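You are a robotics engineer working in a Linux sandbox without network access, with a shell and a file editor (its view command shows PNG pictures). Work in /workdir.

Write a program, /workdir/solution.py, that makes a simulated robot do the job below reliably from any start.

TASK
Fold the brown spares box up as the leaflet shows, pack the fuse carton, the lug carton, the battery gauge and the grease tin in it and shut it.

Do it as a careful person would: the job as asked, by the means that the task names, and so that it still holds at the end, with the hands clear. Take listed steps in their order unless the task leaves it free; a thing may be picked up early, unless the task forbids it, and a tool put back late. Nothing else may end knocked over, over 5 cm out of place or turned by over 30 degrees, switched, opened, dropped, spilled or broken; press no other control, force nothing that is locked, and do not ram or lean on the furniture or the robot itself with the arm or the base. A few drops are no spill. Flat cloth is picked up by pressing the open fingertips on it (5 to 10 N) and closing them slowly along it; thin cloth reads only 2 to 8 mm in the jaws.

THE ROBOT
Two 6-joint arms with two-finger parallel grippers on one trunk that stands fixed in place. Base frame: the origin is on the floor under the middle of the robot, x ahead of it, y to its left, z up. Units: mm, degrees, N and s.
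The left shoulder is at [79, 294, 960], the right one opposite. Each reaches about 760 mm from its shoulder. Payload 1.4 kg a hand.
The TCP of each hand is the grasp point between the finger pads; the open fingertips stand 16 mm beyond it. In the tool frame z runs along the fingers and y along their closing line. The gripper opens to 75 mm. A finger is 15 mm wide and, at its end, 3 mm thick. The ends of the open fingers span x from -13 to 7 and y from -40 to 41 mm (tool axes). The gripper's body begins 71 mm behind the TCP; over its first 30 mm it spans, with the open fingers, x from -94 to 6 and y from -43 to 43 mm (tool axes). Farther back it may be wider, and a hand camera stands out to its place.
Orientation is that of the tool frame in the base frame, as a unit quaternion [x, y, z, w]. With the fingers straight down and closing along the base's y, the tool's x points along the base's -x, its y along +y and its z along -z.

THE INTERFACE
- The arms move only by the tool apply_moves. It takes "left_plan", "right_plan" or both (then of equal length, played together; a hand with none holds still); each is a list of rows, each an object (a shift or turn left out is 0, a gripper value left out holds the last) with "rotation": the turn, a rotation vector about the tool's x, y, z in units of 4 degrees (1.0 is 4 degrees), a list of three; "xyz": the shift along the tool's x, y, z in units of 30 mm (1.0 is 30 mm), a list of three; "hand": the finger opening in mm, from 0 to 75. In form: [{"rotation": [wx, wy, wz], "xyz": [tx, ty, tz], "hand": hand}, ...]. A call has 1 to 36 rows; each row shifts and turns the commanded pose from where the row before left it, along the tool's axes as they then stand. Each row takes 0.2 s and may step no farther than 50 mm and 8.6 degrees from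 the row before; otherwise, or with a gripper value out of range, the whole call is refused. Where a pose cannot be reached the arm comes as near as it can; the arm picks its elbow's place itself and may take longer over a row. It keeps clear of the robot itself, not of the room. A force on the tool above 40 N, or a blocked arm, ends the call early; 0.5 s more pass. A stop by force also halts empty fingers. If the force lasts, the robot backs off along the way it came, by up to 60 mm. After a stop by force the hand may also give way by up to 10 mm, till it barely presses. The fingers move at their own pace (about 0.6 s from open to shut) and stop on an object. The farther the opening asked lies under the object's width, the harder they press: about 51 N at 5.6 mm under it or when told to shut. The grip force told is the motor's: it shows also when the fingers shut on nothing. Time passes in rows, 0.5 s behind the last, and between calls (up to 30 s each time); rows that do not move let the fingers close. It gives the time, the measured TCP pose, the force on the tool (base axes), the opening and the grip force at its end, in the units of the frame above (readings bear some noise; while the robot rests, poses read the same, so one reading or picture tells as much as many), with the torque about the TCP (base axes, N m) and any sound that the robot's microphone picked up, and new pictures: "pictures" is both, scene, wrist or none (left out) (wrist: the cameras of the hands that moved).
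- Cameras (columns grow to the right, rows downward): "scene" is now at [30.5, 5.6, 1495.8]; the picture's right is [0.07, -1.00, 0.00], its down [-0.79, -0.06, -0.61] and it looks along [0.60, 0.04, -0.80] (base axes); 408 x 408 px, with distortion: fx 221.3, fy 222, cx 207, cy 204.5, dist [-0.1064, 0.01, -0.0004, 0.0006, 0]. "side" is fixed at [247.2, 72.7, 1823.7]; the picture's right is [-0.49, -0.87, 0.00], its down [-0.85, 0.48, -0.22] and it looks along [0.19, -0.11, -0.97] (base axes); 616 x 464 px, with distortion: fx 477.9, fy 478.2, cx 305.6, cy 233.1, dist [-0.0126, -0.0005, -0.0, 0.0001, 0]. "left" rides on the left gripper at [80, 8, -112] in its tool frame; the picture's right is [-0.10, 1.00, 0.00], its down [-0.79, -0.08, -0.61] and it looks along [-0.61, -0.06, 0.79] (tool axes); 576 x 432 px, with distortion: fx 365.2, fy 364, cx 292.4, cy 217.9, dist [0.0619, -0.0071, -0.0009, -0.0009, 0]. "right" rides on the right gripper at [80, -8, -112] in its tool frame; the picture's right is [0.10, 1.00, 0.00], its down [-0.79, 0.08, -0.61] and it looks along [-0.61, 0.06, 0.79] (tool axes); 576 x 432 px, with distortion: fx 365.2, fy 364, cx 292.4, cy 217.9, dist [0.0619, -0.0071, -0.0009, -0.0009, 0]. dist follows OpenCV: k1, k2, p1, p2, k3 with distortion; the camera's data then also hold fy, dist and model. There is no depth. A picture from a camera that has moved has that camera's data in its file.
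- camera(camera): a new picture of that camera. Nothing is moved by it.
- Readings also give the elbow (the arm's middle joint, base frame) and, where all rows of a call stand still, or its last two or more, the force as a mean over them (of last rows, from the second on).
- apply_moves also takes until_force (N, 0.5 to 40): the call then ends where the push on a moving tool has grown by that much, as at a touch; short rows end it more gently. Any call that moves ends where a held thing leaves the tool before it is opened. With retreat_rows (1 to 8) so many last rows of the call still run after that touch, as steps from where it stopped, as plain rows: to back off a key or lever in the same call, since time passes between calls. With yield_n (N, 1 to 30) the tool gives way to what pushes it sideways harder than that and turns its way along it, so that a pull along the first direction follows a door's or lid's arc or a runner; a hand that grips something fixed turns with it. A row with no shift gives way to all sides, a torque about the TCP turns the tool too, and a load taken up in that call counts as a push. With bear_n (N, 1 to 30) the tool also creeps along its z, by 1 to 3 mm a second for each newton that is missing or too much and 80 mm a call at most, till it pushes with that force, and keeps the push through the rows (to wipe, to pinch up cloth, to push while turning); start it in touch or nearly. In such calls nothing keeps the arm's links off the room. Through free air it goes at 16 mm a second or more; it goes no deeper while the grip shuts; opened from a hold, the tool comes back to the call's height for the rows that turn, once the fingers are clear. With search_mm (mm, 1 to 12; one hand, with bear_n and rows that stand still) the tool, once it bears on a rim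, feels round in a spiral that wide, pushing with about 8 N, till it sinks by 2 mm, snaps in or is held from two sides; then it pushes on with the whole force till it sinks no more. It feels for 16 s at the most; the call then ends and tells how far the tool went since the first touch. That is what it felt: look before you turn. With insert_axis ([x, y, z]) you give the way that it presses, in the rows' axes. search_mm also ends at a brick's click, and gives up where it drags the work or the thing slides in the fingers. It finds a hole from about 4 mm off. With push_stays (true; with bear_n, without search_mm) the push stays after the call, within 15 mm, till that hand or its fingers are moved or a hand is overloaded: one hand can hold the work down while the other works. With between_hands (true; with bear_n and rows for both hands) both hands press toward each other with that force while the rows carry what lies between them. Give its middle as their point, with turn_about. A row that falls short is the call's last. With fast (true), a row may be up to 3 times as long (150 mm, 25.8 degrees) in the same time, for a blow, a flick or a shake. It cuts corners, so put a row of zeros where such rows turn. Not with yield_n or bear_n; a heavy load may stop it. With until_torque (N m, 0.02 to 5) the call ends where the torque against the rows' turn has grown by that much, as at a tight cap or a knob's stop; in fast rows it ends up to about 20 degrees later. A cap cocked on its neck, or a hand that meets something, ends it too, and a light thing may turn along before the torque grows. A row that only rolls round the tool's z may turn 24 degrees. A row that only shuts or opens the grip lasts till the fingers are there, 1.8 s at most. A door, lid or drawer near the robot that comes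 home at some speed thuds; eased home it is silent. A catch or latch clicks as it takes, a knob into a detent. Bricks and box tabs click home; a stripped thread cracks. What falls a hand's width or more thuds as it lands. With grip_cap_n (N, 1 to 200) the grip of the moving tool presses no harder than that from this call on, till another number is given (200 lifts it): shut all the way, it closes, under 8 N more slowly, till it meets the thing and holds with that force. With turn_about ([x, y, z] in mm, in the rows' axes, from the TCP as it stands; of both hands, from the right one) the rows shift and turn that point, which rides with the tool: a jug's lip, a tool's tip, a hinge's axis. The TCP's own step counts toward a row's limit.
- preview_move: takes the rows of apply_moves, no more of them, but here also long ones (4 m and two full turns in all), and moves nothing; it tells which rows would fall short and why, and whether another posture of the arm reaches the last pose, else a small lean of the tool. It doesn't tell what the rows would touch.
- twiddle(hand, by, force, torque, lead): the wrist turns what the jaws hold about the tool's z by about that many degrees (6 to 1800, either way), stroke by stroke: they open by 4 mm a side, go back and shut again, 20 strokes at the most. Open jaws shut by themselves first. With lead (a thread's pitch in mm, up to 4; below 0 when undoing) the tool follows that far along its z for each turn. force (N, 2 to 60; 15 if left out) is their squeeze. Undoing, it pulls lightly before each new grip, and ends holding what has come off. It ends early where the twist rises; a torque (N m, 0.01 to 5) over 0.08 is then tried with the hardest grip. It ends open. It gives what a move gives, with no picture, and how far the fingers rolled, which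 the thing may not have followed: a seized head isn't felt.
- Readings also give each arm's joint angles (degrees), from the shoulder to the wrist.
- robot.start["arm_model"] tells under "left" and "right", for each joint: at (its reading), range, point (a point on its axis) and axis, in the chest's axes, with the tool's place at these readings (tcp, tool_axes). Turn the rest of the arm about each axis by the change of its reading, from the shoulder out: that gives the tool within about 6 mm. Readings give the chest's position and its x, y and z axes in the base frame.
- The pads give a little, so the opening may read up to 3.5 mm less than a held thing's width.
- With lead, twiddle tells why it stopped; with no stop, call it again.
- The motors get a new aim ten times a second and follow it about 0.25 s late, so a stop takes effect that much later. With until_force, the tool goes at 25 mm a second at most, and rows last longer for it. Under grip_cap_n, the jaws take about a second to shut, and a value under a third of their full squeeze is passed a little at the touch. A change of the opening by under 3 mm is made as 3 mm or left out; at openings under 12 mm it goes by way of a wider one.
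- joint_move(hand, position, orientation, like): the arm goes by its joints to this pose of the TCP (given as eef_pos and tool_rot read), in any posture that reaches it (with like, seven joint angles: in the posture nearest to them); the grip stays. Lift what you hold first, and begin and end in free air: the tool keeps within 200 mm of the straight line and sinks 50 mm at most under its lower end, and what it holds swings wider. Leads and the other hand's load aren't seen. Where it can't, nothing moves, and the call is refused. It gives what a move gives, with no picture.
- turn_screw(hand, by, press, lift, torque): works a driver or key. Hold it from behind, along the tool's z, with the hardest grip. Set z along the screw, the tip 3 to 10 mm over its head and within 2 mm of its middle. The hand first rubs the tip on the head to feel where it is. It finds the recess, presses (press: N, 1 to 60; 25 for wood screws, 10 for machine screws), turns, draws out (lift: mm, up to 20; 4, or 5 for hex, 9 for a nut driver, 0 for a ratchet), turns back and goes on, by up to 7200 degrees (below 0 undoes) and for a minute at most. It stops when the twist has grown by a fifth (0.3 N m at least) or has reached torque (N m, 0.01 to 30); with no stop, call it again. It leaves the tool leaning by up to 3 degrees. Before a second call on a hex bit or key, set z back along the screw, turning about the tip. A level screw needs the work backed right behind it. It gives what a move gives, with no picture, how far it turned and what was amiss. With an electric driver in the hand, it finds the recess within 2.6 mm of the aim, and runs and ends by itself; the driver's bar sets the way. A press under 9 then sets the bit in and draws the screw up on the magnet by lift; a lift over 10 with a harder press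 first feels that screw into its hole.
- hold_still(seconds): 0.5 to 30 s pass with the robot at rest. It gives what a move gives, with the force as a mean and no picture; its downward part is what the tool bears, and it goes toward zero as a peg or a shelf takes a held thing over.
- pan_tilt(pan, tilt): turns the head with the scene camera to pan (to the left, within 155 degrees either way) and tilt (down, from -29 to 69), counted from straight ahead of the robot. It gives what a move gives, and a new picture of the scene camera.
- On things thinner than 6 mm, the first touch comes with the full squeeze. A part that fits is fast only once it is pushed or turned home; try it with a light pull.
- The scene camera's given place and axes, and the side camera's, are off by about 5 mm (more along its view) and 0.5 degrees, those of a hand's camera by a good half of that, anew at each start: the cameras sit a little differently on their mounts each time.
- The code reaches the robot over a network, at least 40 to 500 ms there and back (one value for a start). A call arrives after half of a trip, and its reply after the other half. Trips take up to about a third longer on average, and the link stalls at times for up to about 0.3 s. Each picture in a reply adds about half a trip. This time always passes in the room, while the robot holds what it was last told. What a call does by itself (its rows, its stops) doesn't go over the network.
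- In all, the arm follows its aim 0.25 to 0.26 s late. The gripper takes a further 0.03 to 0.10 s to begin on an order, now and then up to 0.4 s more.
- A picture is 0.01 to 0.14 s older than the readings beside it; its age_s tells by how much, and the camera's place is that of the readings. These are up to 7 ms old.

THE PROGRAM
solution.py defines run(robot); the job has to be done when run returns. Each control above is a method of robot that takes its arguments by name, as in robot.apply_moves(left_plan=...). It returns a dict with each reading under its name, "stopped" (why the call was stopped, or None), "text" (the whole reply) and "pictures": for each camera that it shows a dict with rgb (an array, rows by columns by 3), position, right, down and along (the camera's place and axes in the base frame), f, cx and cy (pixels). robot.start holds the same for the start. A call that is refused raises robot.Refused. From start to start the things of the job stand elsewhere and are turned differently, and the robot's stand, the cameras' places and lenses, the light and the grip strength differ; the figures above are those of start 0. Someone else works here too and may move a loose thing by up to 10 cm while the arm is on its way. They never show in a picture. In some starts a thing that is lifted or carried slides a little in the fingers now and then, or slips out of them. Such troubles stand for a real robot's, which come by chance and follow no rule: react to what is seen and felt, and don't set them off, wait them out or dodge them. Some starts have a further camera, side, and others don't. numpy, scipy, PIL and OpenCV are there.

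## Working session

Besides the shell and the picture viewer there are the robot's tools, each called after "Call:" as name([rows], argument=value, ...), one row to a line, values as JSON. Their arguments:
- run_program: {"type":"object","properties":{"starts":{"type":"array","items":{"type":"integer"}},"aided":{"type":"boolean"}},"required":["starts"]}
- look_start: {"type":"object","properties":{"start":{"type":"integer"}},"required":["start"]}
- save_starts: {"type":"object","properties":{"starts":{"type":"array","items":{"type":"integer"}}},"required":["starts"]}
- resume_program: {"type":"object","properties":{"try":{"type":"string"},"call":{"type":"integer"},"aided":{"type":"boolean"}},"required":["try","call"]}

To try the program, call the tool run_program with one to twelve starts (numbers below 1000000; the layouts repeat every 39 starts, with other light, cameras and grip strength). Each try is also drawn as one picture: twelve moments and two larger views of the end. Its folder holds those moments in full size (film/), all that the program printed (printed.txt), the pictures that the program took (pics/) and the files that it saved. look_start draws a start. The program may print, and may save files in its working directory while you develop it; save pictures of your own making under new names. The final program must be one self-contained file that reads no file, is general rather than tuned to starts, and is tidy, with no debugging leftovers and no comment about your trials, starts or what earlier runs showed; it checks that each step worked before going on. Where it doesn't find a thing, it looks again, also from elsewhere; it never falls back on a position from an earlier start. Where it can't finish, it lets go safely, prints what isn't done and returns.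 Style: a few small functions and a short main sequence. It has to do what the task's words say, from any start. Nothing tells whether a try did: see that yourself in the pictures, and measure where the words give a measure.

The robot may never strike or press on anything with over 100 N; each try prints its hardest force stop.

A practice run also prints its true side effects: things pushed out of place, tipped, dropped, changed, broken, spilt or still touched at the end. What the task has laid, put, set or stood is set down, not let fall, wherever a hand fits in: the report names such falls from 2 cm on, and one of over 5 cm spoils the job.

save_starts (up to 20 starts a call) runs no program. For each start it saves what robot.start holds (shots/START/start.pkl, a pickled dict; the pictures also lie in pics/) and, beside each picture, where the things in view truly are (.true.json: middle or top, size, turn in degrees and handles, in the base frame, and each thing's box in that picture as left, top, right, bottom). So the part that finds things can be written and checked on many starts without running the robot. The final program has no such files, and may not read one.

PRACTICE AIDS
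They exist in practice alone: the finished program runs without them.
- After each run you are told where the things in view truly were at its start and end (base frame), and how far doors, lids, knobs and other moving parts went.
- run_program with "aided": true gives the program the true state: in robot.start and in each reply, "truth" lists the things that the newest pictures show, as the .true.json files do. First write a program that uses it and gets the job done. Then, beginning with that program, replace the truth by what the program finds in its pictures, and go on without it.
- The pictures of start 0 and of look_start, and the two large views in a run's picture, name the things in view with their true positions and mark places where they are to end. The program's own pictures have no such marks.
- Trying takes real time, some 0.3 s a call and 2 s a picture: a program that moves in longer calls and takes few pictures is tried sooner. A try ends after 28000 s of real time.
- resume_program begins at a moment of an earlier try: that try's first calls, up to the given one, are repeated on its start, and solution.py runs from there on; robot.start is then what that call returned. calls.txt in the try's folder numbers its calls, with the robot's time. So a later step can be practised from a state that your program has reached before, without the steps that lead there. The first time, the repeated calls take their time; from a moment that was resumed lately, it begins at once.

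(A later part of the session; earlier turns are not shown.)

```bash
cd /workdir && for s in 0 2 3 6 16 20 8 25; do echo "== $s"; dev/q 074 $s 250 | sed -n '1,/rolling/p' | grep -E ' F .*side|[rl]s=(8|9)' | cut -c1-170; done; grep -n "Wall(" -A3 src/l_pack.py; sed -n '/^def all_tasks/,$p' src/l_pack.py
```

```text
== 0
117 t265 F left side l [-118 -30 0 -1] L-1,0 [372,86,-167 lfe=-33 ls=91] {lbe=-32}
243 t546 F right side r [118 0 -15 1] L-1,-3 [381,-12,-35 rfe=-32 rs=90] {rbe=-31}
294 t721 F right front ear r [ 123 -105 65 1] [-60 170 3.] L1,-2 L1,0 [rfe=84 rs=88]
316 t791 F right back ear l [123 108 -75 -1] [ -60 -100 3.] L2,3 L2,0 [rs=90] {rbe=90}
340 t873 SLIDE l 1 [426 69 144.] L2,2 [429,81,144 rbe=85] {rs=93}
365 t949 F left front ear l [-123 -108 -75 -1] [ 60 170 3.] L2,-1 L-1,-1 [lfe=85 ls=87]
387 t1019 P top l [-24 1] L-1,1 w59>22 d6>3 [387,79,175 wt=7 ls=89]
402 t1044 P top l [-24 1] L0,1 w58>48 d6>3 [386,74,175 wt=12 lfe=81 ls=92] {lfe=87}
== 2
147 t379 F right side l [118 30 -30 1] L2,-1 !!155 the left forearm leant on something, up to 5 N !!156 the left forearm leant on something, up to 5 N [429,79,-153 rfe=-2
162 t441 F left side l [-118 0 15 -1] L0,-3 [446,76,-151 lfe=-32 ls=92] {lbe=-30}
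221 t667 P top l [-24 1] L-1,0 w59>24 d9>6 [wt=10 ls=94]
== 3
162 t361 F right side l [118 0 15 -1] L1,1 [373,43,11 rbe=-31] {rfe=-29 rs=92 ls=37}
177 t417 ASIDE fuse carton [352 672 0.] look_at [-5 0 1.] 0.83 [rs=90] {rfe=-29 ls=37}
206 t509 F left side l [-118 0 -30 1] L-2,0 [371,229,172 lfe=-33 lbe=-33 ls=89]
223 t574 F right front ear l [ 122 -112 90 -1] [ 0 170 3.] L-1,0 L-1,-1 [rfe=85 rs=92] {rfe=101}
376 t1062 rolling the front wall over r [ 25 -1 -15] [-0 62 3.] L2,-2 L0,-2 [wt=15 rfe=79 rs=89] {iw=94 wt=111 fw=11}
== 6
122 t274 F left side r [-118 30 30 -1] L1,0 [363,18,-14 lbe=-30 ls=36] {lfe=-30 ls=91}
137 t332 ASIDE grease tin [ 416 -448 0.] look_at [-1 -1 0.] 0.81 [lfe=-30 ls=91]
153 t384 SLIDE r -1 [363 -69 -13.] L2,1 [370,-75,-13 ls=88]
193 t463 F right side r [118 0 -15 1] L1,-3 [374,-75,-13 rfe=-31 rs=90] {rbe=-31}
208 t517 F right front ear r [ 123 -105 65 1] [-60 170 3.] L0,-2 L1,-1 [rfe=84 rbe=-31 rs=92]
329 t854 rolling the front wall over r [ 0 -1 -15] [25 62 3.] L-3,1 L-3,-1 *click [iw=98 wt=81 fw=90 rfe=90 lfe=90 ls=90]
== 16
158 t349 F right side r [118 30 -15 1] L2,-1 [381,-42,-5 rfe=-30 rs=62] {rbe=-30 rs=91}
173 t406 SLIDE r 1 [ 397 109 -145.] L2,0 [392,94,-146 rbe=-31 rs=88]
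214 t504 F left side l [-118 0 15 -1] L-1,0 [405,93,-144 lfe=-33 ls=92] {lbe=-31}
251 t630 SLIDE l -1 [ 376 77 -174.] L-1,0 [359,67,-175 rbe=85 ls=88]
263 t669 F left front ear l [-123 -105 -65 -1] [ 60 170 3.] L-1,-2 L-3,0 [lfe=85 ls=91]
320 t858 F right front ear l [ 122 -112 90 -1] [-60 170 3.] L-1,1 L-2,1 [rfe=85 ls=88] {rfe=106}
== 20
155 t415 F left side r [-118 0 -15 1] L1,2 [420,-122,158 lbe=-32 ls=92] {lfe=-29}
170 t473 SLIDE r -1 [437 -80 113.] L0,2 [445,-78,114 lfe=-32 ls=88]
238 t645 F right side r [118 0 15 -1] L0,1 [448,-65,116 rfe=-30 rs=38] {rbe=-32 rs=93}
253 t706 F right front ear l [ 123 -116 105 -1] [-60 110 3.] L1,1 L1,0 [rbe=-31 rs=91] {rfe=96}
275 t786 SLIDE r -1 [398 1 175.] L0,0 [400,0,174 rfe=85] {rfe=96 ls=91}
287 t830 F left front ear l [-123 -108 -75 -1] [ 0 170 3.] L0,-1 L-3,0 [] {rfe=96 lfe=87 ls=94}
309 t907 F right back ear l [ 123 116 -105 1] [-60 240 3.] L1,1 L1,3 [lfe=85 ls=92] {rfe=95 rbe=87}
== 8
104 t261 F right side r [118 0 -15 1] L-1,0 [360,93,-41 rfe=-32 rbe=-32 rs=37] {rs=94}
119 t321 P left side l [24 1] L1,0 w49>42 d6>2 [rs=92 ls=18]
161 t404 F left side r [-118 30 15 -1] L0,0 [lfe=-30 lbe=-30 ls=89]
198 t549 SLIDE l 1 [394 81 4.] L2,1 [389,82,5 rs=88]
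210 t598 F right back ear l [123 108 -75 -1] [ -60 -100 3.] L-1,2 L2,1 [rbe=85 rs=90]
266 t796 F left front ear l [-123 -116 -105 1] [ 60 -100 3.] L0,1 L0,-4 [rfe=85 rs=92] {lfe=83}
344 t1007 SLIDE l 1 [365 109 -8.] L3,-2 [357,112,-8 rs=88]
385 t1120 rolling the front wall over r [ 0 -1 -15] [-0 62 3.] L0,1 L0,1 [iw=4 wt=14 lfe=92 rs=91 ls=91] {wt=59 fw=30 rfe=94}
== 25
142 t334 F left side r [-118 0 -15 1] L-2,3 !!146 row 4 (right hand): 40 N AGAIN 
153 t350 F left side r [-118 30 0 1] L-3,3 [394,-83,166 lbe=-31 ls=91] {lfe=-29}
208 t502 F right side l [118 0 15 -1] L1,0 [442,59,45 rbe=-31 rs=90] {rfe=-29}
279 t739 F right front ear r [ 123 -105 65 1] [ -0 170 3.] L2,-1 L2,0 [rfe=85 rs=88] {lfe=94}
301 t808 F right back ear l [123 105 -65 -1] [ 60 -100 3.] L2,0 L5,0 [rs=91] {lfe=94 rbe=87}
160:    sides = [Wall(lift.name, 85, [lift], turns) for lift in lifts]
161-    ears = [Ear((name, s), 78, sides) for name in ('front ear', 'back ear') for s in (1, -1)]
162-    top = TopPinch(ears[:2])
163-    front = Roll([top])
--
165:    wings = [Wall(start.name, 82, [start], turns) for start in starts[:2]]
166-    lift = Lift(ears + starts + wings)
167-    back = Raise([lift])
168-    packs = [Pack(world, name, [back]) for name in ITEMS]
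def all_tasks(world):
    turns = (120, .15), (135, .2), (148, .3), (155, 1)
    lifts = [Pinch(('side', s), 48, 35, 24) for s in (1, -1)]
    sides = [Wall(lift.name, 85, [lift], turns) for lift in lifts]
    ears = [Ear((name, s), 78, sides) for name in ('front ear', 'back ear') for s in (1, -1)]
    top = TopPinch(ears[:2])
    front = Roll([top])
    starts = [Pinch(name, 39.2, 33, 15, [front]) for name in (('wing', 1), ('wing', -1), 'flap')]
    wings = [Wall(start.name, 82, [start], turns) for start in starts[:2]]
    lift = Lift(ears + starts + wings)
    back = Raise([lift])
    packs = [Pack(world, name, [back]) for name in ITEMS]
    return lifts + sides + ears + [top, front] + starts + wings + [lift, back] + packs + [Shut(packs)]
```

```bash
cd /workdir && cat src/e_find.py src/d_see.py
```

```text
# ---------------------------------------------------------------- finding things in the head camera's picture

CELL = 4
GRID = np.stack(np.meshgrid(np.arange(0, 1100, CELL), np.arange(-800, 800, CELL), [TABLE], indexing='ij'), -1)[:, :, 0]


def white_balance(picture):
    """The gains that give the table its usual blue in a camera's picture."""
    view = View(picture)
    seen = sample(view.rgb, view.pixels(GRID[90:160, 70:330])).reshape(-1, 3) + 1
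    tint = seen[:, 0] / seen[:, 2]
    return vec(72, 90, 111) / np.median(seen[tint <= np.nanpercentile(tint, 50)], axis=0)


class Table:
    """The table's near edge and the leaflet that stands on it."""

    def __init__(self, view):
        blue = np.nan_to_num(sample(view.brown, view.pixels(GRID[:, 75:-75])) / -.08).clip(0, 1).mean(1)
        self.edge = GRID[2 + np.argmax(blue[4:150] - blue[:146]), 0, 0] + 10
        pale, along, found = np.log(view.rgb.min(2) + 5), np.arange(-400, 600, 10), []
        xs = self.edge + np.arange(270, 560, CELL)
        for angle in np.arange(-21, 21.1, 1.5):
            R = turned(angle * EZ)
            line = xs[:, None, None] * EX + along[:, None] * R[:, 1] + TABLE * EZ
            (p0, b0), (p1, b1), (_, b2) = ([sample(image, view.pixels(line + d * R[:, 0])) for image in (pale, view.brown)]
                                           for d in (-8, 10, 25))
            foot = np.nan_to_num(least((p1 - p0) / .7, 1.5 - abs(b1) / .07, 1.5 - abs(b2) / .07), nan=.2).clip(0, 1)
            score = cv2.blur(foot, (41, 1))
            i, j = np.unravel_index(score.argmax(), score.shape)
            found.append((score[i, j], angle, *line[i, j]))
        self.score, angle, *foot = max(found)
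        self.foot, self.R = np.array(foot), turned(angle * EZ)

    def leaflet_gap(self, balls):
        behind, along, up = np.moveaxis((balls[..., :3] - self.foot) @ self.R, -1, 0)
        return (-least(behind - .35 * up, 225 - abs(along), 290 - up) - balls[..., 3]).min(-1)

    def before_leaflet(self, points):
        """Which points of the table's top no part of the leaflet covers in the picture."""
        behind, along, _ = np.moveaxis((points - self.foot) @ self.R, -1, 0)
        return (points[..., 0] > self.edge) & (points[..., 0] < self.edge + 660) & (
            (behind < 0) | (abs(along) > 225 + .45 * behind))


def free_cells(view, table, items):
    """The cells with nothing round them but bare table and these items."""
    bare = (sample(view.brown, view.pixels(GRID)) < -.035) | (gap(with_radii(GRID, 10)[:, :, None], items) < 0)
    bare &= table.before_leaflet(GRID - 10 * EX)
    return cv2.blur(bare.astype(np.float32), (23, 23), borderType=cv2.BORDER_CONSTANT) > .985


def locate(view, table, guess, turns):
    """The box's rough place: where its outline, turned by one of these angles, best covers the brown."""
    brown = np.nan_to_num(sample(view.brown, view.pixels(GRID)) / .06 - .5).clip(-1, 1)
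    brown = np.where(table.before_leaflet(GRID), brown, np.minimum(brown, 0)).astype(np.float32)
    brown, half, found = np.pad(brown, 90), 90, []
    for turn in turns:
        box, shape = guess.moved(guess.x, guess.y, guess.yaw + turn), np.zeros((2 * half + 1,) * 2, np.uint8)
        for name in PANELS:
            ray = box.outline(name) - view.t
            seen = view.t + ray * (TABLE - view.t[2]) / ray[:, 2:] - box.t
            cv2.fillConvexPoly(shape, (seen[:, 1::-1] / CELL + half).round().astype(np.int32), 1)
        pattern = 2 * shape.astype(np.float32) - cv2.dilate(shape, np.ones((9, 9), np.uint8))
        score = cv2.matchTemplate(brown, pattern, cv2.TM_CCORR) / abs(pattern).sum()
        i, j = np.unravel_index(score.argmax(), score.shape)
        found.append((score[i, j], *GRID[i, j, :2], box.yaw))
    return guess.moved(*max(found)[1:])


def match(views, box, reach=4, skip=()):
    return sum(Edges(view, box, reach, skip).score for view in views)


def refolded(views, box, ranges):
    """The box with some creases at those angles of their ranges that match the views best."""
    turns = [(name, None) for name in ranges] + [(PANELS[name][0], name) for name in ranges if PANELS[name][0] in ranges]
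    for span in (150, 30, 10)[:1 + 2 * (len(turns) > 1)]:
        for name, child in turns:
            now, (low, high) = box.angles, np.clip(ranges[name], -3 - 45 * ('ear' in title(name)), 112)
            changes = [d for d in range(-span, span + 1, 5) if low < now[name] + d < high]
            tried = [(d, box.bent({name: now[name] + d, **({child: now[child] - d} if child else {})})) for d in changes]
            box = max(tried, key=lambda option: match(views, option[1]) - .1 * abs(option[0]), default=(0, box))[1]
    return box


def settled(views, guess, skip):
    views = list(map(copy, views))
    box = fit_box(views, guess, (10, 3), (1, .2), reaches=(16, 10, 6, 4, 3), skip=skip)
    return match(views, box, 3, skip), box, views


def find_box(views, table, guess, before):
    """The box in these views (the head's first), or None; before holds the earlier angles of the creases in doubt."""
    for span in (21, 180):
        rough = locate(views[0], table, guess, range(-span, span + 1, 3))
        _, box, seen = max((settled(views, start, before) for start in (guess, rough)), key=lambda option: option[0])
        ranges = {name: np.sort((angle, guess.angles[name])) + vec(-span, span + 14) for name, angle in before.items()}
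        box = max((refolded(seen, start, ranges) for start in (box, box.bent(before))[:1 + (len(before) > 1)]),
                  key=partial(match, seen))
        limbs = {lineage(name)[-2] for name in before}
        raised = {name: angle for name, angle in box.angles.items() if abs(angle) > 3}
        box = fit_box(seen, box, (3, 1), (1, .2), {n: 3 for n in {**raised, **before} if limbs & set(lineage(n))})
        if agrees(box):
            return box
        before = {**{name: guess.angles[name] for name in raised}, **before}
# ---------------------------------------------------------------- pictures

SEEN_TIP = vec(5.7, 2, 16)


def sample(image, uv):
    """The image at these pixel places; not a number outside it."""
    if not uv.size:
        return np.zeros(uv.shape[:-1])
    flat = uv.astype(np.float32).reshape(-1, uv.shape[-2], 2)
    parts = [cv2.remap(image, u[..., 0], u[..., 1], cv2.INTER_LINEAR, borderMode=cv2.BORDER_CONSTANT,
                       borderValue=(np.nan,) * 4) for u in np.array_split(flat, len(flat) // 30000 + 1)]
    return np.concatenate(parts).reshape(uv.shape[:-1] + image.shape[2:])


def shoot(robot, camera):
    return robot.camera(camera=camera)['pictures'][camera]


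class View:
    """A picture with its lens and its camera's pose (R, t) in the base frame."""
    table_edge = -np.inf

    def __init__(self, picture, gains=1):
        self.f = vec(picture['f'], picture.get('fy', picture['f']))
        self.c = vec(picture['cx'], picture['cy'])
        self.dist = vec(*picture.get('dist', [0] * 5))
        u, _, v = np.linalg.svd(np.array([picture['right'], picture['down'], picture['along']], float).T)
        self.R, self.t = u @ v, vec(*picture['position'])
        self.rgb = cv2.GaussianBlur((picture['rgb'] * gains).astype(np.float32), (0, 0), .7)
        self.brown = (self.rgb[..., 0] - self.rgb[..., 2]) / (self.rgb.sum(2) + 30)
        self.shade = np.log(self.rgb.sum(2) + 30)

    def lens(self, Y):
        z = np.maximum(Y[..., 2], 1)
        x, y = Y[..., 0] / z, Y[..., 1] / z
        r2 = np.minimum(x * x + y * y, 2.5)
        k1, k2, p1, p2, k3 = self.dist
        g = 1 + r2 * (k1 + r2 * (k2 + r2 * k3))
        return np.stack([x * g + 2 * p1 * x * y + p2 * (r2 + 2 * x * x),
                         y * g + p1 * (r2 + 2 * y * y) + 2 * p2 * x * y], -1) * self.f + self.c

    def pixels(self, X):
        return self.lens((X - self.t) @ self.R)

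    def rays(self, uv):
        K = np.array([[self.f[0], 0, self.c[0]], [0, self.f[1], self.c[1]], [0, 0, 1]])
        n = cv2.undistortPointsIter(np.array(uv, float).reshape(-1, 1, 2), K, self.dist, None, None, (3, 30, 1e-9))
        return np.c_[n[:, 0], np.ones(len(n))] @ self.R.T

    def on_level(self, uv, z):
        rays = self.rays(uv)
        return self.t + rays * ((z - self.t[2]) / rays[:, 2:])

    def hide(self, balls):
        """Blank out what these balls cover."""
        depth, mask = (balls[:, :3] - self.t) @ self.R[:, 2], np.zeros(self.brown.shape, np.uint8)
        for (u, v), r, z in zip(self.pixels(balls[:, :3]), balls[:, 3], depth):
            if z > 40:
                cv2.circle(mask, (int(u), int(v)), int((1.2 * r + 10) * self.f[0] / z), 1, -1)
        self.rgb[mask > 0] = self.brown[mask > 0] = np.nan


class HandView(View):
    """A new picture of an arm's own camera, with the fingers masked."""

    def __init__(self, arm):
        super().__init__(shoot(arm.robot, arm.side), arm.gains)
        R = self.R @ arm.camera[0].T
        self.q = joints(ROOTS[arm.side], self.t - R @ arm.camera[1], R)
        self.arm, self.torque, self.slack, self.width = arm, arm.torque, arm.slack, arm.width
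        self.place()
        R, t = self.mounted()
        hand = np.zeros(self.brown.shape, np.uint8)
        finger = np.array([(8, -2, 18), (8, 5, 18), (-12, -2, 18), (-12, 5, 18), (8, -2, -70), (8, 30, -70),
                           (-90, -2, -70), (-90, 15, -70)]) + vec(0, self.width / 2, 0)
        for part in (finger, finger * vec(1, -1, 1), np.array(list(itertools.product((8, -94), (-70, 70), (-66, -90))))):
            cv2.fillConvexPoly(hand, cv2.convexHull(self.lens((part - t) @ R).astype(np.int32)), 1)
        self.brown[cv2.dilate(hand, np.ones((9, 9), np.uint8)) > 0] = np.nan

    def mounted(self):
        return turned(self.arm.mount[3:]) @ self.arm.camera[0], self.arm.camera[1] + self.arm.mount[:3]

    def modelled(self):
        p, R = chain(self.arm.root, self.q + self.arm.joint_error(self.q, self.torque, self.slack))[:2]
        Q, t = self.mounted()
        return R @ Q, p + R @ t

    def place(self):
        self.R, self.t = self.modelled()

    def tip_pixels(self):
        R, t = self.mounted()
        tip = SEEN_TIP + vec(0, self.width / 2, 0)
        return self.lens((np.array([tip, tip * vec(1, -1, 1)]) - t) @ R)


def rough_match(view, box, span=30, turn=8, step=3):
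    """Shift and turn a view over the table until the flat blank's outline fits; gives the score."""
    xs, ys = np.arange(-220, 220, 1.5), np.arange(-260, 390, 1.5)
    grid = box.t + np.stack([*np.meshgrid(xs, ys), np.full((len(ys), len(xs)), 2.)], -1) @ box.R.T
    top = sample(view.brown, view.pixels(grid))
    top[(grid - view.t) @ view.R[:, 2] < 20] = np.nan
    top = cv2.GaussianBlur(np.nan_to_num(np.clip(top / .06, -1, 1)).astype(np.float32), (0, 0), 1)
    rim = box.contours(view.t)[0] & (EDGE_PANEL > 0)
    P, out, eye = EDGE_AT[rim][::2, :2], EDGE_OUT[rim][::2, :2], (view.t - box.t) @ box.R
    d = np.arange(-span, span + .1, step)
    shifts, tried = np.stack(np.meshgrid(d, d), -1).reshape(-1, 1, 2), []
    for a in np.arange(-turn, turn + .1, 1.5):
        Q = turned(a * EZ)[:2, :2]
        inner, outer = (sample(top, ((P + k * out - eye[:2]) @ Q.T + eye[:2] + shifts - (xs[0], ys[0])) / 1.5)
                        for k in (-3, 3))
        score = np.nansum(np.minimum(inner, -outer).clip(-.5, 1) - .5 * (-inner).clip(0, 1), 1)
        score -= .03 * np.hypot(*shifts[:, 0].T) + .1 * abs(a)
        tried.append((score.max(), a, *shifts[score.argmax(), 0]))
    score, a, dx, dy = max(tried)
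    view.R, view.t = turned(-a * EZ) @ view.R, view.t - turned(-a * EZ) @ box.way(dx, dy)
    return score


class Edges:
    """Where the box's edges are found in a view, within a reach (pixels) of where they should be."""

    def __init__(self, view, box, reach, skip=()):
        P, out, normal = box.edges()
        clear, over = box.contours(view.t, view.table_edge)
        wanted = np.array([not set(skip) & set(lineage(name)) for name in PANELS])[EDGE_PANEL]
        index = np.nonzero((clear | over) & wanted & ((P - view.t) @ view.R[:, 2] > 30))[0]
        P, out, normal, clear = P[index], out[index], normal[index], clear[index]
        face = -HALF * np.sign(dot(view.t - P, normal) * dot(view.t - P, out))[:, None]
        uv, along, outward = view.pixels(P + normal * face + np.stack([0 * out, cross(out, normal), out]))
        n = unit((along - uv)[:, ::-1] * (1, -1))
        n *= np.sign(dot(outward - uv, n))[:, None]
        s = np.arange(-reach - 3, reach + 3.1)
        brown, shade = (sample(image, uv[:, None] + s[:, None] * n[:, None]) for image in (view.brown, view.shade))
        inner, outer, s = (brown[:, :-6] + brown[:, 1:-5]) / 2, (brown[:, 6:] + brown[:, 5:-1]) / 2, s[3:-3]
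        drop = np.where(clear[:, None], (outer < .02) * (brown[:, 2:-4] - brown[:, 4:-2]) / .04,
                        abs(shade[:, 2:-4] - shade[:, 4:-2]) / .12)
        drop = np.nan_to_num(drop * (inner > .04))
        k, i = (drop * (1 - .3 * (s / reach) ** 2)).argmax(1), np.arange(len(P))
        good = (drop[i, k] > 1) & (k > 0) & (k < len(s) - 1)
        k = k.clip(1, len(s) - 2)
        a, b, c = drop[i, k - 1], drop[i, k], drop[i, k + 1]
        off = s[k] + np.clip((a - c) / (2 * (a - 2 * b + c) - 1e-9), -1, 1)
        self.view, self.index, self.face, self.n = view, index[good], face[good], n[good]
        self.seen, self.weight = (uv + off[:, None] * n)[good], np.where(clear, 1, .4)[good]
        inner, outer = inner[:, reach], outer[:, reach]
        shown = np.isfinite(inner + outer)
        self.found, self.wrong = (good & clear).sum(), (~good & ((inner < -.04) | clear & (abs(outer - .2) < .12))).sum()
        merit = np.where(good, 1 - .5 * (off / reach) ** 2, -.3 - .7 * (inner < 0) - .3 * clear * (outer > .04))
        self.score = (merit * np.where(clear, 1, .6) * norm(along - uv) * norm(P - view.t) / view.f[0])[shown].sum()

    def misfit(self, edges):
        P, _, normal = (part[self.index] for part in edges)
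        return dot(self.view.pixels(P + normal * self.face) - self.seen, self.n)


def fit_box(views, box, loose, slack, creases={}, reaches=(6, 4, 3, 3), skip=()):
    """Fit the box's place (loose: mm, degrees), some creases and the views' poses (slack) to the card's edges."""
    spread = np.r_[loose[0], loose, list(creases.values()), np.tile(np.repeat(slack, 3), len(views))]
    poses, x = [(view.R, view.t) for view in views], np.zeros(len(spread))

    def state(x):
        place, angles, moves = np.split(x * spread, (3, 3 + len(creases)))
        for view, (R, t), move in zip(views, poses, moves.reshape(-1, 6)):
            view.R, view.t = turned(move[3:]) @ R, t + move[:3]
        return Box(*(box.place + place), {**box.angles, **{n: box.angles[n] + d for n, d in zip(creases, angles)}})

    def misfit(x):
        edges = state(x).edges()
        return np.concatenate([match.misfit(edges) for match in matches])
    for reach in reaches:
        guess = state(x)
        matches = [Edges(view, guess, reach, skip) for view in views]
        r = misfit(x)
        J = np.array([(misfit(x + e / 100) - r) * 100 for e in np.eye(len(x))]).T
        for _ in range(3):
            w = .25 * np.concatenate([match.weight for match in matches]) / (1 + (4 * r / reach) ** 2)
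            H = J.T @ (J * w[:, None]) + np.eye(len(x))
            x = x - np.linalg.solve(H, J.T @ (w * r) + x)
            r = misfit(x)
    found = state(x)
    found.support, found.wrong = np.sum([(match.found, match.wrong) for match in matches], axis=0)
    found.doubt = np.linalg.inv(H) * np.outer(spread, spread)
    return found


def agrees(fit):
    return fit.wrong < 12 + .4 * fit.support


def fingertips(views):
    """Where the two open fingers end in a hand's pictures, or None."""
    image, found = np.percentile([v.rgb.max(2) for v in views], 70, axis=0).astype(np.float32), []
    for u, v in views[0].tip_pixels().astype(int) - 30:
        patch = cv2.resize(image[v:v + 60, u:u + 60], None, fx=4, fy=4, interpolation=cv2.INTER_CUBIC)
        dark = patch < (np.percentile(patch, 2) + np.median(patch[:40])) / 2
        _, labels = cv2.connectedComponents(dark.astype(np.uint8))
        low = labels[-1][labels[-1] > 0]
        ys, xs = np.nonzero(labels == np.bincount(low).argmax()) if len(low) else ([0], [0])
        end = xs[ys < min(ys) + 12] if min(ys) > 4 else [0]
        if not 8 < np.ptp(end) < 44:
            return None
        found.append((u + (end.mean() + .5) / 4 - .5, v + ys.min() / 4 - .5))
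    return np.array(found)
```

```bash
cd /workdir && cat src/l_pack.py src/k_items.py src/n_start.py src/z_main.py src/h_cal.py
```

```text
def other_items(world, item):
    return np.array([other.balls() for other in world.items.values() if other.name != item.name])


def grasp_rooms(world, item, ways):
    """The room that each arm has to take or set down an item in each of these ways."""
    steps = stack([stack([item.grasp(way, 24, up) for up in (0, 75)]) for way in ways])
    others, hands = other_items(world, item), hand_balls(*steps.parts[:3])
    fixed = 3 * np.minimum(world.box.gap(hands, world.box.flat()), gap(hands, others) + 2)
    return np.array([np.minimum(fixed, arm_room(world, arm, steps, items=others)).min(-1) for arm in world.arms])


def pick(world, arm, name, ways):
    """Take an item in the best of these ways, and lift it; gives the way."""
    for _ in range(4):
        item = world.items[name]
        rooms = grasp_rooms(world, item, ways)[world.arms.index(arm)]
        if rooms.max() < 0:
            break
        way = ways[rooms.argmax()]
        travel(world, arm, item.grasp(way, 40, 75))
        seen = world.look_at(arm, item)
        if norm((seen.place - item.place) * (1, 1, .5)) < 20:
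            arm.go(seen.grasp(way, 24, 25), pace=15)
            arm.go(seen.grasp(way, 24), pace=5)
            arm.grip = 22
            arm.wait(7)
            arm.go(seen.grasp(way, 0, 75), pace=10)
            check_grip(arm, item, way)
            del world.items[name]
            return way
    raise Trouble('the %s could not be picked up' % name)


def check_grip(arm, item, way):
    if abs(arm.width + 1 - item.width(way[0])) > 5:
        raise Trouble('the %s is not in the fingers' % item.name)


def held_shift(world, arm, item, way):
    """How far a carried item has slid from the middle of the jaws."""
    check_grip(arm, item, way)
    shift = arm.pose().p - item.grasp(way).p
    held = Item(item.name, *(item.place + shift * (1, 1, 0)), item.floor + shift[2])
    seen, fit = held.fitted(HandView(arm), 14, 6)
    along = turned((item.yaw + way[0]) * EZ)[:, 0]
    print(' held', (seen.place - held.place).round(), '%.2f' % fit, arm.width, end='')
    return along * ((seen.place - held.place) @ along) * (fit > .42)


def set_down(arm, item, way, slid):
    """Lower a held item till it stands, and let go."""
    item = Item(item.name, *(item.place - slid), item.floor)
    arm.go(item.grasp(way, 0, 75), item.grasp(way, 0, 28), pace=12)
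    arm.go(item.grasp(way, 0, -2), pace=4)
    check_grip(arm, item, way)
    standing = arm.pose().p[2] < arm.step.p[2] + 12
    if standing:
        arm.grip = 0
        arm.go(item.grasp(way, 10), pace=3)
        arm.wait(2)
    arm.go(item.grasp(way, 10, 30), item.grasp(way, 10, 75), pace=12)
    return standing


class Pack(Task):
    """Carry an item to its place in the box."""
    touches, TILTS = ['base'], (0, 15, -15, 30, -30)

    def __init__(self, world, name, after):
        self.world, self.name, self.after = world, name, after
        self.item = self.berth(Box(0, 0, 0))
        self.ways = [(.2 * abs(tilt), (turn - self.item.yaw, tilt)) for turn in (90, 270) for tilt in self.TILTS]

    def __str__(self):
        return 'packing the ' + self.name

    def done(self, box):
        return self.name in self.world.packed

    def berth(self, box):
        x, y, yaw = ITEMS[self.name][1]
        return Item(self.name, *box.at(x, y)[:2], box.yaw + yaw, TABLE + 2 * HALF)

    def path(self, box, way):
        return [self.berth(box).grasp(way, 10, up) for up in (75, 30, 0)]

    def picks(self, way):
        return [(turn, way[1]) for turn in self.item.turns(self.item.width(way[0]))]

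    def limits(self, world, places):
        return np.transpose([grasp_rooms(world, world.items[self.name], self.picks(way)).max(1) for _, way in self.ways])

    def awkward(self, item):
        return grasp_rooms(self.world, item, self.picks(self.ways[0][1])).max() < AMPLE

    def holds_already(self, item):
        """Whether the item lies in the box: at its place, or where no hand can get at it."""
        box = self.world.box
        off, place = item.place - self.berth(box).place, (vec(item.x, item.y, 0) - box.t) @ box.R
        return (abs(place[:2]) < (85, 62)).all() and (norm(off[:2]) < 12 or self.awkward(item))

    def do(self, world, arm, way, _):
        pick(world, arm, self.name, self.picks(way))
        travel(world, arm, self.path(world.box, way)[0], 25)
        for _ in range(3):
            berth = self.berth(world.look(arm))
            if set_down(arm, berth, way, held_shift(world, arm, berth, way)):
                break
        else:
            raise Trouble('the %s does not go into the box' % self.name)
        arm.go(berth.grasp(way, 40, 75))
        seen, fit = berth.fitted(HandView(arm), 20, 20)
        print(' packed', ((seen.place - berth.place) @ world.box.R).round(), '%.2f' % fit, end='')
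        if fit > .42:
            world.packed.add(self.name)


def set_aside(world, arm, ways, there, way):
    pick(world, arm, there.name, ways)
    travel(world, arm, there.grasp(way, 0, 75), 25)
    set_down(arm, there, way, ZERO)
    park(world, arm)


def drawing_near(world, item):
    """A move that draws an item toward an arm and away from the box, or None."""
    top, root = vec(item.x, item.y, TABLE + item.size[2]), ROOTS['left' if item.y > world.box.y else 'right']
    shifts, others = 80 * turned(np.arange(0, 360, 20)[:, None] * EZ)[..., 0], other_items(world, item)
    ends = with_radii(top + shifts, 40)[:, None]
    merit = least(world.box.gap(ends), gap(ends, others) + 50, top[0] + shifts[:, 0] - world.table.edge, 110)
    shift = shifts[np.argmax(merit - norm(top + shifts - root).clip(480))]
    grip = best_tow(world, top[None], shift, others)
    return grip and partial(tow, world, *grip, shift)


def clearing(world, item, path):
    """A move that takes an item within easy reach and out of the way of the box on this path, or None."""
    ways = [(turn, tilt) for turn in item.turns() for tilt in (0, 15, -15, 30, -30, 45, -45)]
    rooms = grasp_rooms(world, item, ways)
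    if rooms.max() < ENOUGH:
        return drawing_near(world, item)
    i, k = np.unravel_index((rooms - [.3 * abs(tilt) for _, tilt in ways] + 99 * (rooms >= ENOUGH)).argmax(), rooms.shape)
    arm, ways = world.arms[i], [(turn, ways[k][1]) for turn in item.turns(item.width(ways[k][0]))]
    spots = GRID[::8, ::8][world.free[::8, ::8]]
    clear = world.box.moved(0, 0, 0).gap(unplaced(path, with_radii(spots, 46)[None])[:, :, None]).min(0)
    clear = np.minimum(clear, gap(with_radii(spots, 0)[:, None], other_items(world, item)))
    merit = np.minimum(clear, 150) + .3 * abs(spots[:, 1]) - abs(norm((spots - arm.root)[:, :2]) - 380)
    for need, spot in itertools.product((AMPLE, ENOUGH), [spots[k] for k in np.argsort(-merit) if clear[k] > 55][:15]):
        for yaw in range(0, 180, 30):
            there = Item(item.name, *spot[:2], yaw)
            room = grasp_rooms(world, there, ways)[i]
            if room.max() > need and (need < AMPLE or not Pack(world, item.name, []).awkward(there)):
                return partial(set_aside, world, arm, ways, there, ways[room.argmax()])


def all_tasks(world):
    turns = (120, .15), (135, .2), (148, .3), (155, 1)
    lifts = [Pinch(('side', s), 48, 35, 24) for s in (1, -1)]
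    sides = [Wall(lift.name, 85, [lift], turns) for lift in lifts]
    ears = [Ear((name, s), 78, sides) for name in ('front ear', 'back ear') for s in (1, -1)]
    top = TopPinch(ears[:2])
    front = Roll([top])
    starts = [Pinch(name, 39.2, 33, 15, [front]) for name in (('wing', 1), ('wing', -1), 'flap')]
    wings = [Wall(start.name, 82, [start], turns) for start in starts[:2]]
    lift = Lift(ears + starts + wings)
    back = Raise([lift])
    packs = [Pack(world, name, [back]) for name in ITEMS]
    return lifts + sides + ears + [top, front] + starts + wings + [lift, back] + packs + [Shut(packs)]
# ---------------------------------------------------------------- the items
# name: length, width and height; its place in the box (x, y, yaw)

ITEMS = {'fuse carton': ((70, 45, 18), (-43, -19, 90)), 'lug carton': ((65, 48, 20), (43, -21, 90)),
         'battery gauge': ((58, 42, 20), (-41, 45, 0)), 'grease tin': ((50, 50, 19), (43, 43, 90))}


def likeness(view, name, pixel):
    """From -3 to 3: how much each pixel has an item's colour; lettering is filled in."""
    red, green, blue = np.moveaxis(view.rgb / (view.rgb.sum(2, keepdims=True) + 30), 2, 0)
    lime = 2 * green - red - blue - .045
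    like = {'fuse carton': (red - green - .17) / .11, 'grease tin': least(lime / .04, (red - green - .015) / .025),
            'lug carton': least(lime / .05, (green - red + .01) / .03),
            'battery gauge': np.log((62 + 33 * (1.5 - abs(red - blue) / .04).clip(0, 1)) / (view.rgb.max(2) + 4)) / .35}[name]
    like, letters = (like + 0 * view.brown).clip(-3, 3).astype(np.float32), np.ones((int(3 / pixel) + 5 | 1,) * 2)
    return np.maximum(like, cv2.morphologyEx(np.nan_to_num(like, nan=-3), cv2.MORPH_CLOSE, letters))


class Item:
    """A thing to pack, and where it lies."""

    def __init__(self, name, x, y, yaw, floor=TABLE):
        self.name, self.floor, self.size = name, floor, vec(*ITEMS[name][0])
        self.x, self.y, self.yaw = self.place = vec(x, y, yaw)
        self.round = self.size[0] == self.size[1]

    def rim(self):
        """Points round the item's outline, and the way out at each."""
        if self.round:
            out = turned(np.arange(0, 360, 10)[:, None] * EZ)[..., 0]
            return out * self.size[0] / 2, out
        out = np.repeat([EX, EY, -EX, -EY], 9, axis=0)
        return (out + cross(EZ, out) * np.tile(np.linspace(-.85, .85, 9), 4)[:, None]) * self.size / 2, out

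    def balls(self):
        rim, out = self.rim()
        return with_radii(placed(self.place[None], rim - 9 * out)[0] + (self.floor + 11) * EZ, 11)

    def fitted(self, view, reach, turn=90):
        """The item where its outline best fits a picture, within a reach of this place, and how well (0 to 1)."""
        pixel, turn = norm(view.t - (self.x, self.y, self.floor)) / view.f[0], 0 if self.round else turn
        like, (rim, out), best = likeness(view, self.name, pixel), self.rim(), self.place
        for part in (1, .3, .1, .03):
            steps = np.linspace(-part, part, 13 if part == 1 else 7)
            tried = best + np.array(list(itertools.product(reach * steps, reach * steps, np.unique(turn * steps))))
            P, n = placed(tried, rim) + self.floor * EZ, placed(tried, out, True)
            P[..., 2] += self.size[2] * (dot(view.t - P, n) < 0)
            d = max(pixel, reach * part / 6, 1)
            inner, near_in, near_out, outer = (sample(like, view.pixels(P + k * d * n)) for k in (-1.3, -.5, .5, 1.3))
            fit = least(inner + .7, (inner - outer) / 1.3, .8).clip(-.3) + .2 * (near_in - near_out).clip(-1, 1)
            score = np.nan_to_num(fit, nan=.3).mean(1)
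            best = tried[score.argmax()]
        return Item(self.name, *best, self.floor), score.max()

    def width(self, turn):
        return self.size[int(turn % 180 == 0)]

    def turns(self, width=None):
        """The hand's turns against the item at which the jaws can take it, or take it across this width."""
        return [turn for turn in range(0, 360, 30 if self.round else 90)
                if self.width(turn) < 66 and width in (None, self.width(turn))]

    def grasp(self, way, spare=0, up=0):
        """The hand about the item: turned against it, tilted about the closing line, and wider by spare."""
        turn, tilt = way
        R = turned((self.yaw + turn) * EZ) @ turned(tilt * EY) @ DOWN
        contact = vec(self.x, self.y, self.floor + 11.5 + 4 * abs(sind(tilt)) + up)
        return Step(contact - R @ vec(-1, 0, 9), R, min(75, self.width(turn) + spare))


def spot_item(view, name, allowed):
    """The best place for an item anywhere on these cells of the table, and how well it fits there."""
    like = likeness(view, name, (view.t[2] - TABLE) / view.f[0])
    like = np.nan_to_num(sample(like, view.pixels(GRID + 14 * EZ)) + .3).clip(0, 1)
    like = cv2.morphologyEx(like, cv2.MORPH_CLOSE, np.ones((7, 7)))
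    score, found = (2 * cv2.blur(like, (11, 11)) - 1.5 * cv2.blur(like, (27, 27))) * allowed, []
    for _ in range(5):
        i, j = np.unravel_index(score.argmax(), score.shape)
        found.append(Item(name, *GRID[i, j, :2], 0).fitted(view, 18))
        score[max(i - 12, 0):i + 13, max(j - 12, 0):j + 13] = 0
    return max(found, key=lambda option: option[1])


def find_item(views, table, name, last):
    """An item where it was last seen, or else anywhere in these views; None if it is not seen."""
    options = itertools.chain((last.fitted(view, 12, 30) for view in views[:1] if last),
                              (spot_item(view, name, table.before_leaflet(GRID)) for view in views))
    return next((item for item, fit in options if fit > .66), None)
def find_blank(world):
    """Find the flat blank in the head's picture, and set that camera's pose by it."""
    for _ in range(3):
        world.head = None
        view = world.view()
        rough = locate(view, world.table, Box(400, 0, 0), range(-180, 180, 3))
        world.box = fit_box([view], rough, (10, 3), (5, .5), reaches=(8, 6, 4, 3, 3))
        world.head = view.R, view.t
        if agrees(world.box) and world.box.support > 120:
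            return
    raise Trouble('the blank is not to be seen')


def prepare(world):
    """Find the table, the blank and the items, and learn where the arms truly are."""
    picture = shoot(world.robot, 'scene')
    world.gains = white_balance(picture)
    world.table = Table(View(picture, world.gains))
    find_blank(world)
    view = world.view()
    world.items = {name: item for name in ITEMS for item in [find_item([view], world.table, name, None)] if item}
    for arm in world.arms:
        arm.gains = white_balance(shoot(world.robot, arm.side))
        for _ in range(3):
            lay = vec(*world.box.place)
            misfit = calibrate(world, arm)
            world.box = find_box([world.view()], world.table, world.box, {}) or world.box
            if misfit < 1.5 and slide_length(lay, vec(*world.box.place)) < 6:
                break
        else:
            raise Trouble('the %s arm could not be calibrated' % arm.side)
def run(robot):
    world = World(robot)
    tasks = all_tasks(world)
    try:
        go_home(world)
        prepare(world)
        work(world, tasks)
    except Trouble as trouble:
        print('Stopped:', trouble)
    try:
        let_go(world)
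    except Trouble as trouble:
        print('The arms could not be parked:', trouble)
    left = [str(task) for task in tasks if not task.finished]
    print('Not done: ' + ', '.join(left) if left else 'The box is folded, packed and shut.')
# ---------------------------------------------------------------- calibration on the flat blank

def viewpoints(world, arm, count, tries=5000):
    """Varied poses from which the hand's camera sees much of the blank's outline."""
    rng, box, P = np.random.default_rng(0), world.box, world.box.edges()[0][world.box.contours(ROOTS['left'])[0]][::2]
    R = turned(turned(rng.uniform(0, 360, (tries, 1)) * EZ)[..., 0] * rng.uniform(0, 42, (tries, 1))) @ DOWN
    R = R @ turned(rng.uniform(0, 360, (tries, 1)) * EZ)
    p = box.t + rng.uniform((-170, -210, 80), (170, 330, 160), (tries, 3)) @ box.R.T
    steps = Step(p, R, np.full(tries, 75.), 0 * p, 0 * p)
    steps = steps[arm_room(world, arm, steps) > 22]
    Y = (P - (steps.p + steps.R @ arm.camera[1])[:, None]) @ steps.R @ arm.camera[0]
    seen = (abs(Y[..., 0]) < .72 * Y[..., 2]) & (abs(Y[..., 1] + .3 * Y[..., 2]) < .25 * Y[..., 2]) & (Y[..., 2] < 380)
    balls, other = arm.balls(steps, HAND_OUTLINE), world.other(arm)
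    free = ((balls[..., 2] - balls[..., 3]).min(-1) > TABLE + 55) & (gap(balls, other.balls(other.step)) > 70)
    free &= box.gap(balls) > 50
    found = [k for k in np.nonzero(free & (seen.sum(1) > 35))[0] if np.linalg.eigvalsh(np.cov(P[seen[k], :2].T))[0] > 400]
    if len(found) < count:
        raise Trouble('the blank is out of reach')
    steps, merit = steps[found], seen[found].sum(1) / 5
    q = arm.angles(steps) * vec(2, 2, 2, 1, 1, .6)
    far, chosen = norm(q[:, None] - q), [merit.argmax()]
    while len(chosen) < count:
        chosen.append(np.argmax(far[chosen].min(0) + merit))
    order = [chosen.pop(0)]
    while chosen:
        order.append(chosen.pop(np.argmin(far[order[-1], chosen])))
    return [steps[k] for k in order]


def sighting(view, box, rough):
    """A view's true pose, found from the flat blank, with its weight matrix; None if too little fits."""
    view.place()
    if rough:
        rough_match(view, box)
    fit = fit_box([view], box, (0, 0), (15, 5), reaches=(14, 10, 6, 4, 3, 3))
    spread = fit.doubt[3:, 3:] + np.diag(np.repeat((.6, .15), 3) ** 2)
    return (view, view.R, view.t, np.linalg.cholesky(np.linalg.inv(spread)).T) if fit.support > 55 else None


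def adjust(arm, sightings, tips=None):
    """Fit an arm's joint offsets, give, camera mount and root to the sightings; gives the median misfit."""
    spread = np.r_[.7, 1, 1, 3, 3, 3, 0, .03, .05, .1, .1, 0, 3, 3, 3, .4, .4, .4, 12, 8, 5]

    def misfit(x):
        arm.offset, flex, arm.mount, shift = np.split(x * spread, (6, 12, 18))
        arm.flex, arm.root, r = FLEX + flex, ROOTS[arm.side] + shift, [x]
        for view, R, t, W in sightings:
            Q, p = view.modelled()
            r.append(W @ np.r_[p - t, turn_of(Q @ R.T)])
        if tips is not None:
            r.append((sightings[0][0].tip_pixels() - tips).ravel() / 1.2)
        return np.concatenate(r)
    x = least_squares(misfit, np.zeros(len(spread)), loss='soft_l1', f_scale=2, max_nfev=15).x
    return np.median(abs(misfit(x)[len(x):])) if sightings else np.inf


def calibrate(world, arm):
    """Learn where an arm truly is from its camera's views of the flat blank."""
    box, views, sightings, lags = world.box, [], [], []
    for step in viewpoints(world, arm, 12):
        try:
            travel(world, arm, step)
        except Trouble:
            continue
        views.append(HandView(arm))
        lags.append(arm.q - arm.wish + arm.droop)
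        arm.droop = np.mean(lags, axis=0)
        sightings += filter(None, [sighting(views[-1], box, rough=True)])
        adjust(arm, sightings)
        arm.step = Step(*chain(arm.root, arm.aim + arm.joint_error(arm.aim, 0, 0))[:2], 75)
    park(world, arm)
    for rough in (True, False):
        sightings = list(filter(None, (sighting(view, box, rough) for view in views)))
        misfit = adjust(arm, sightings, fingertips(views) if sightings else None)
    return misfit if len(sightings) > 5 else np.inf
```

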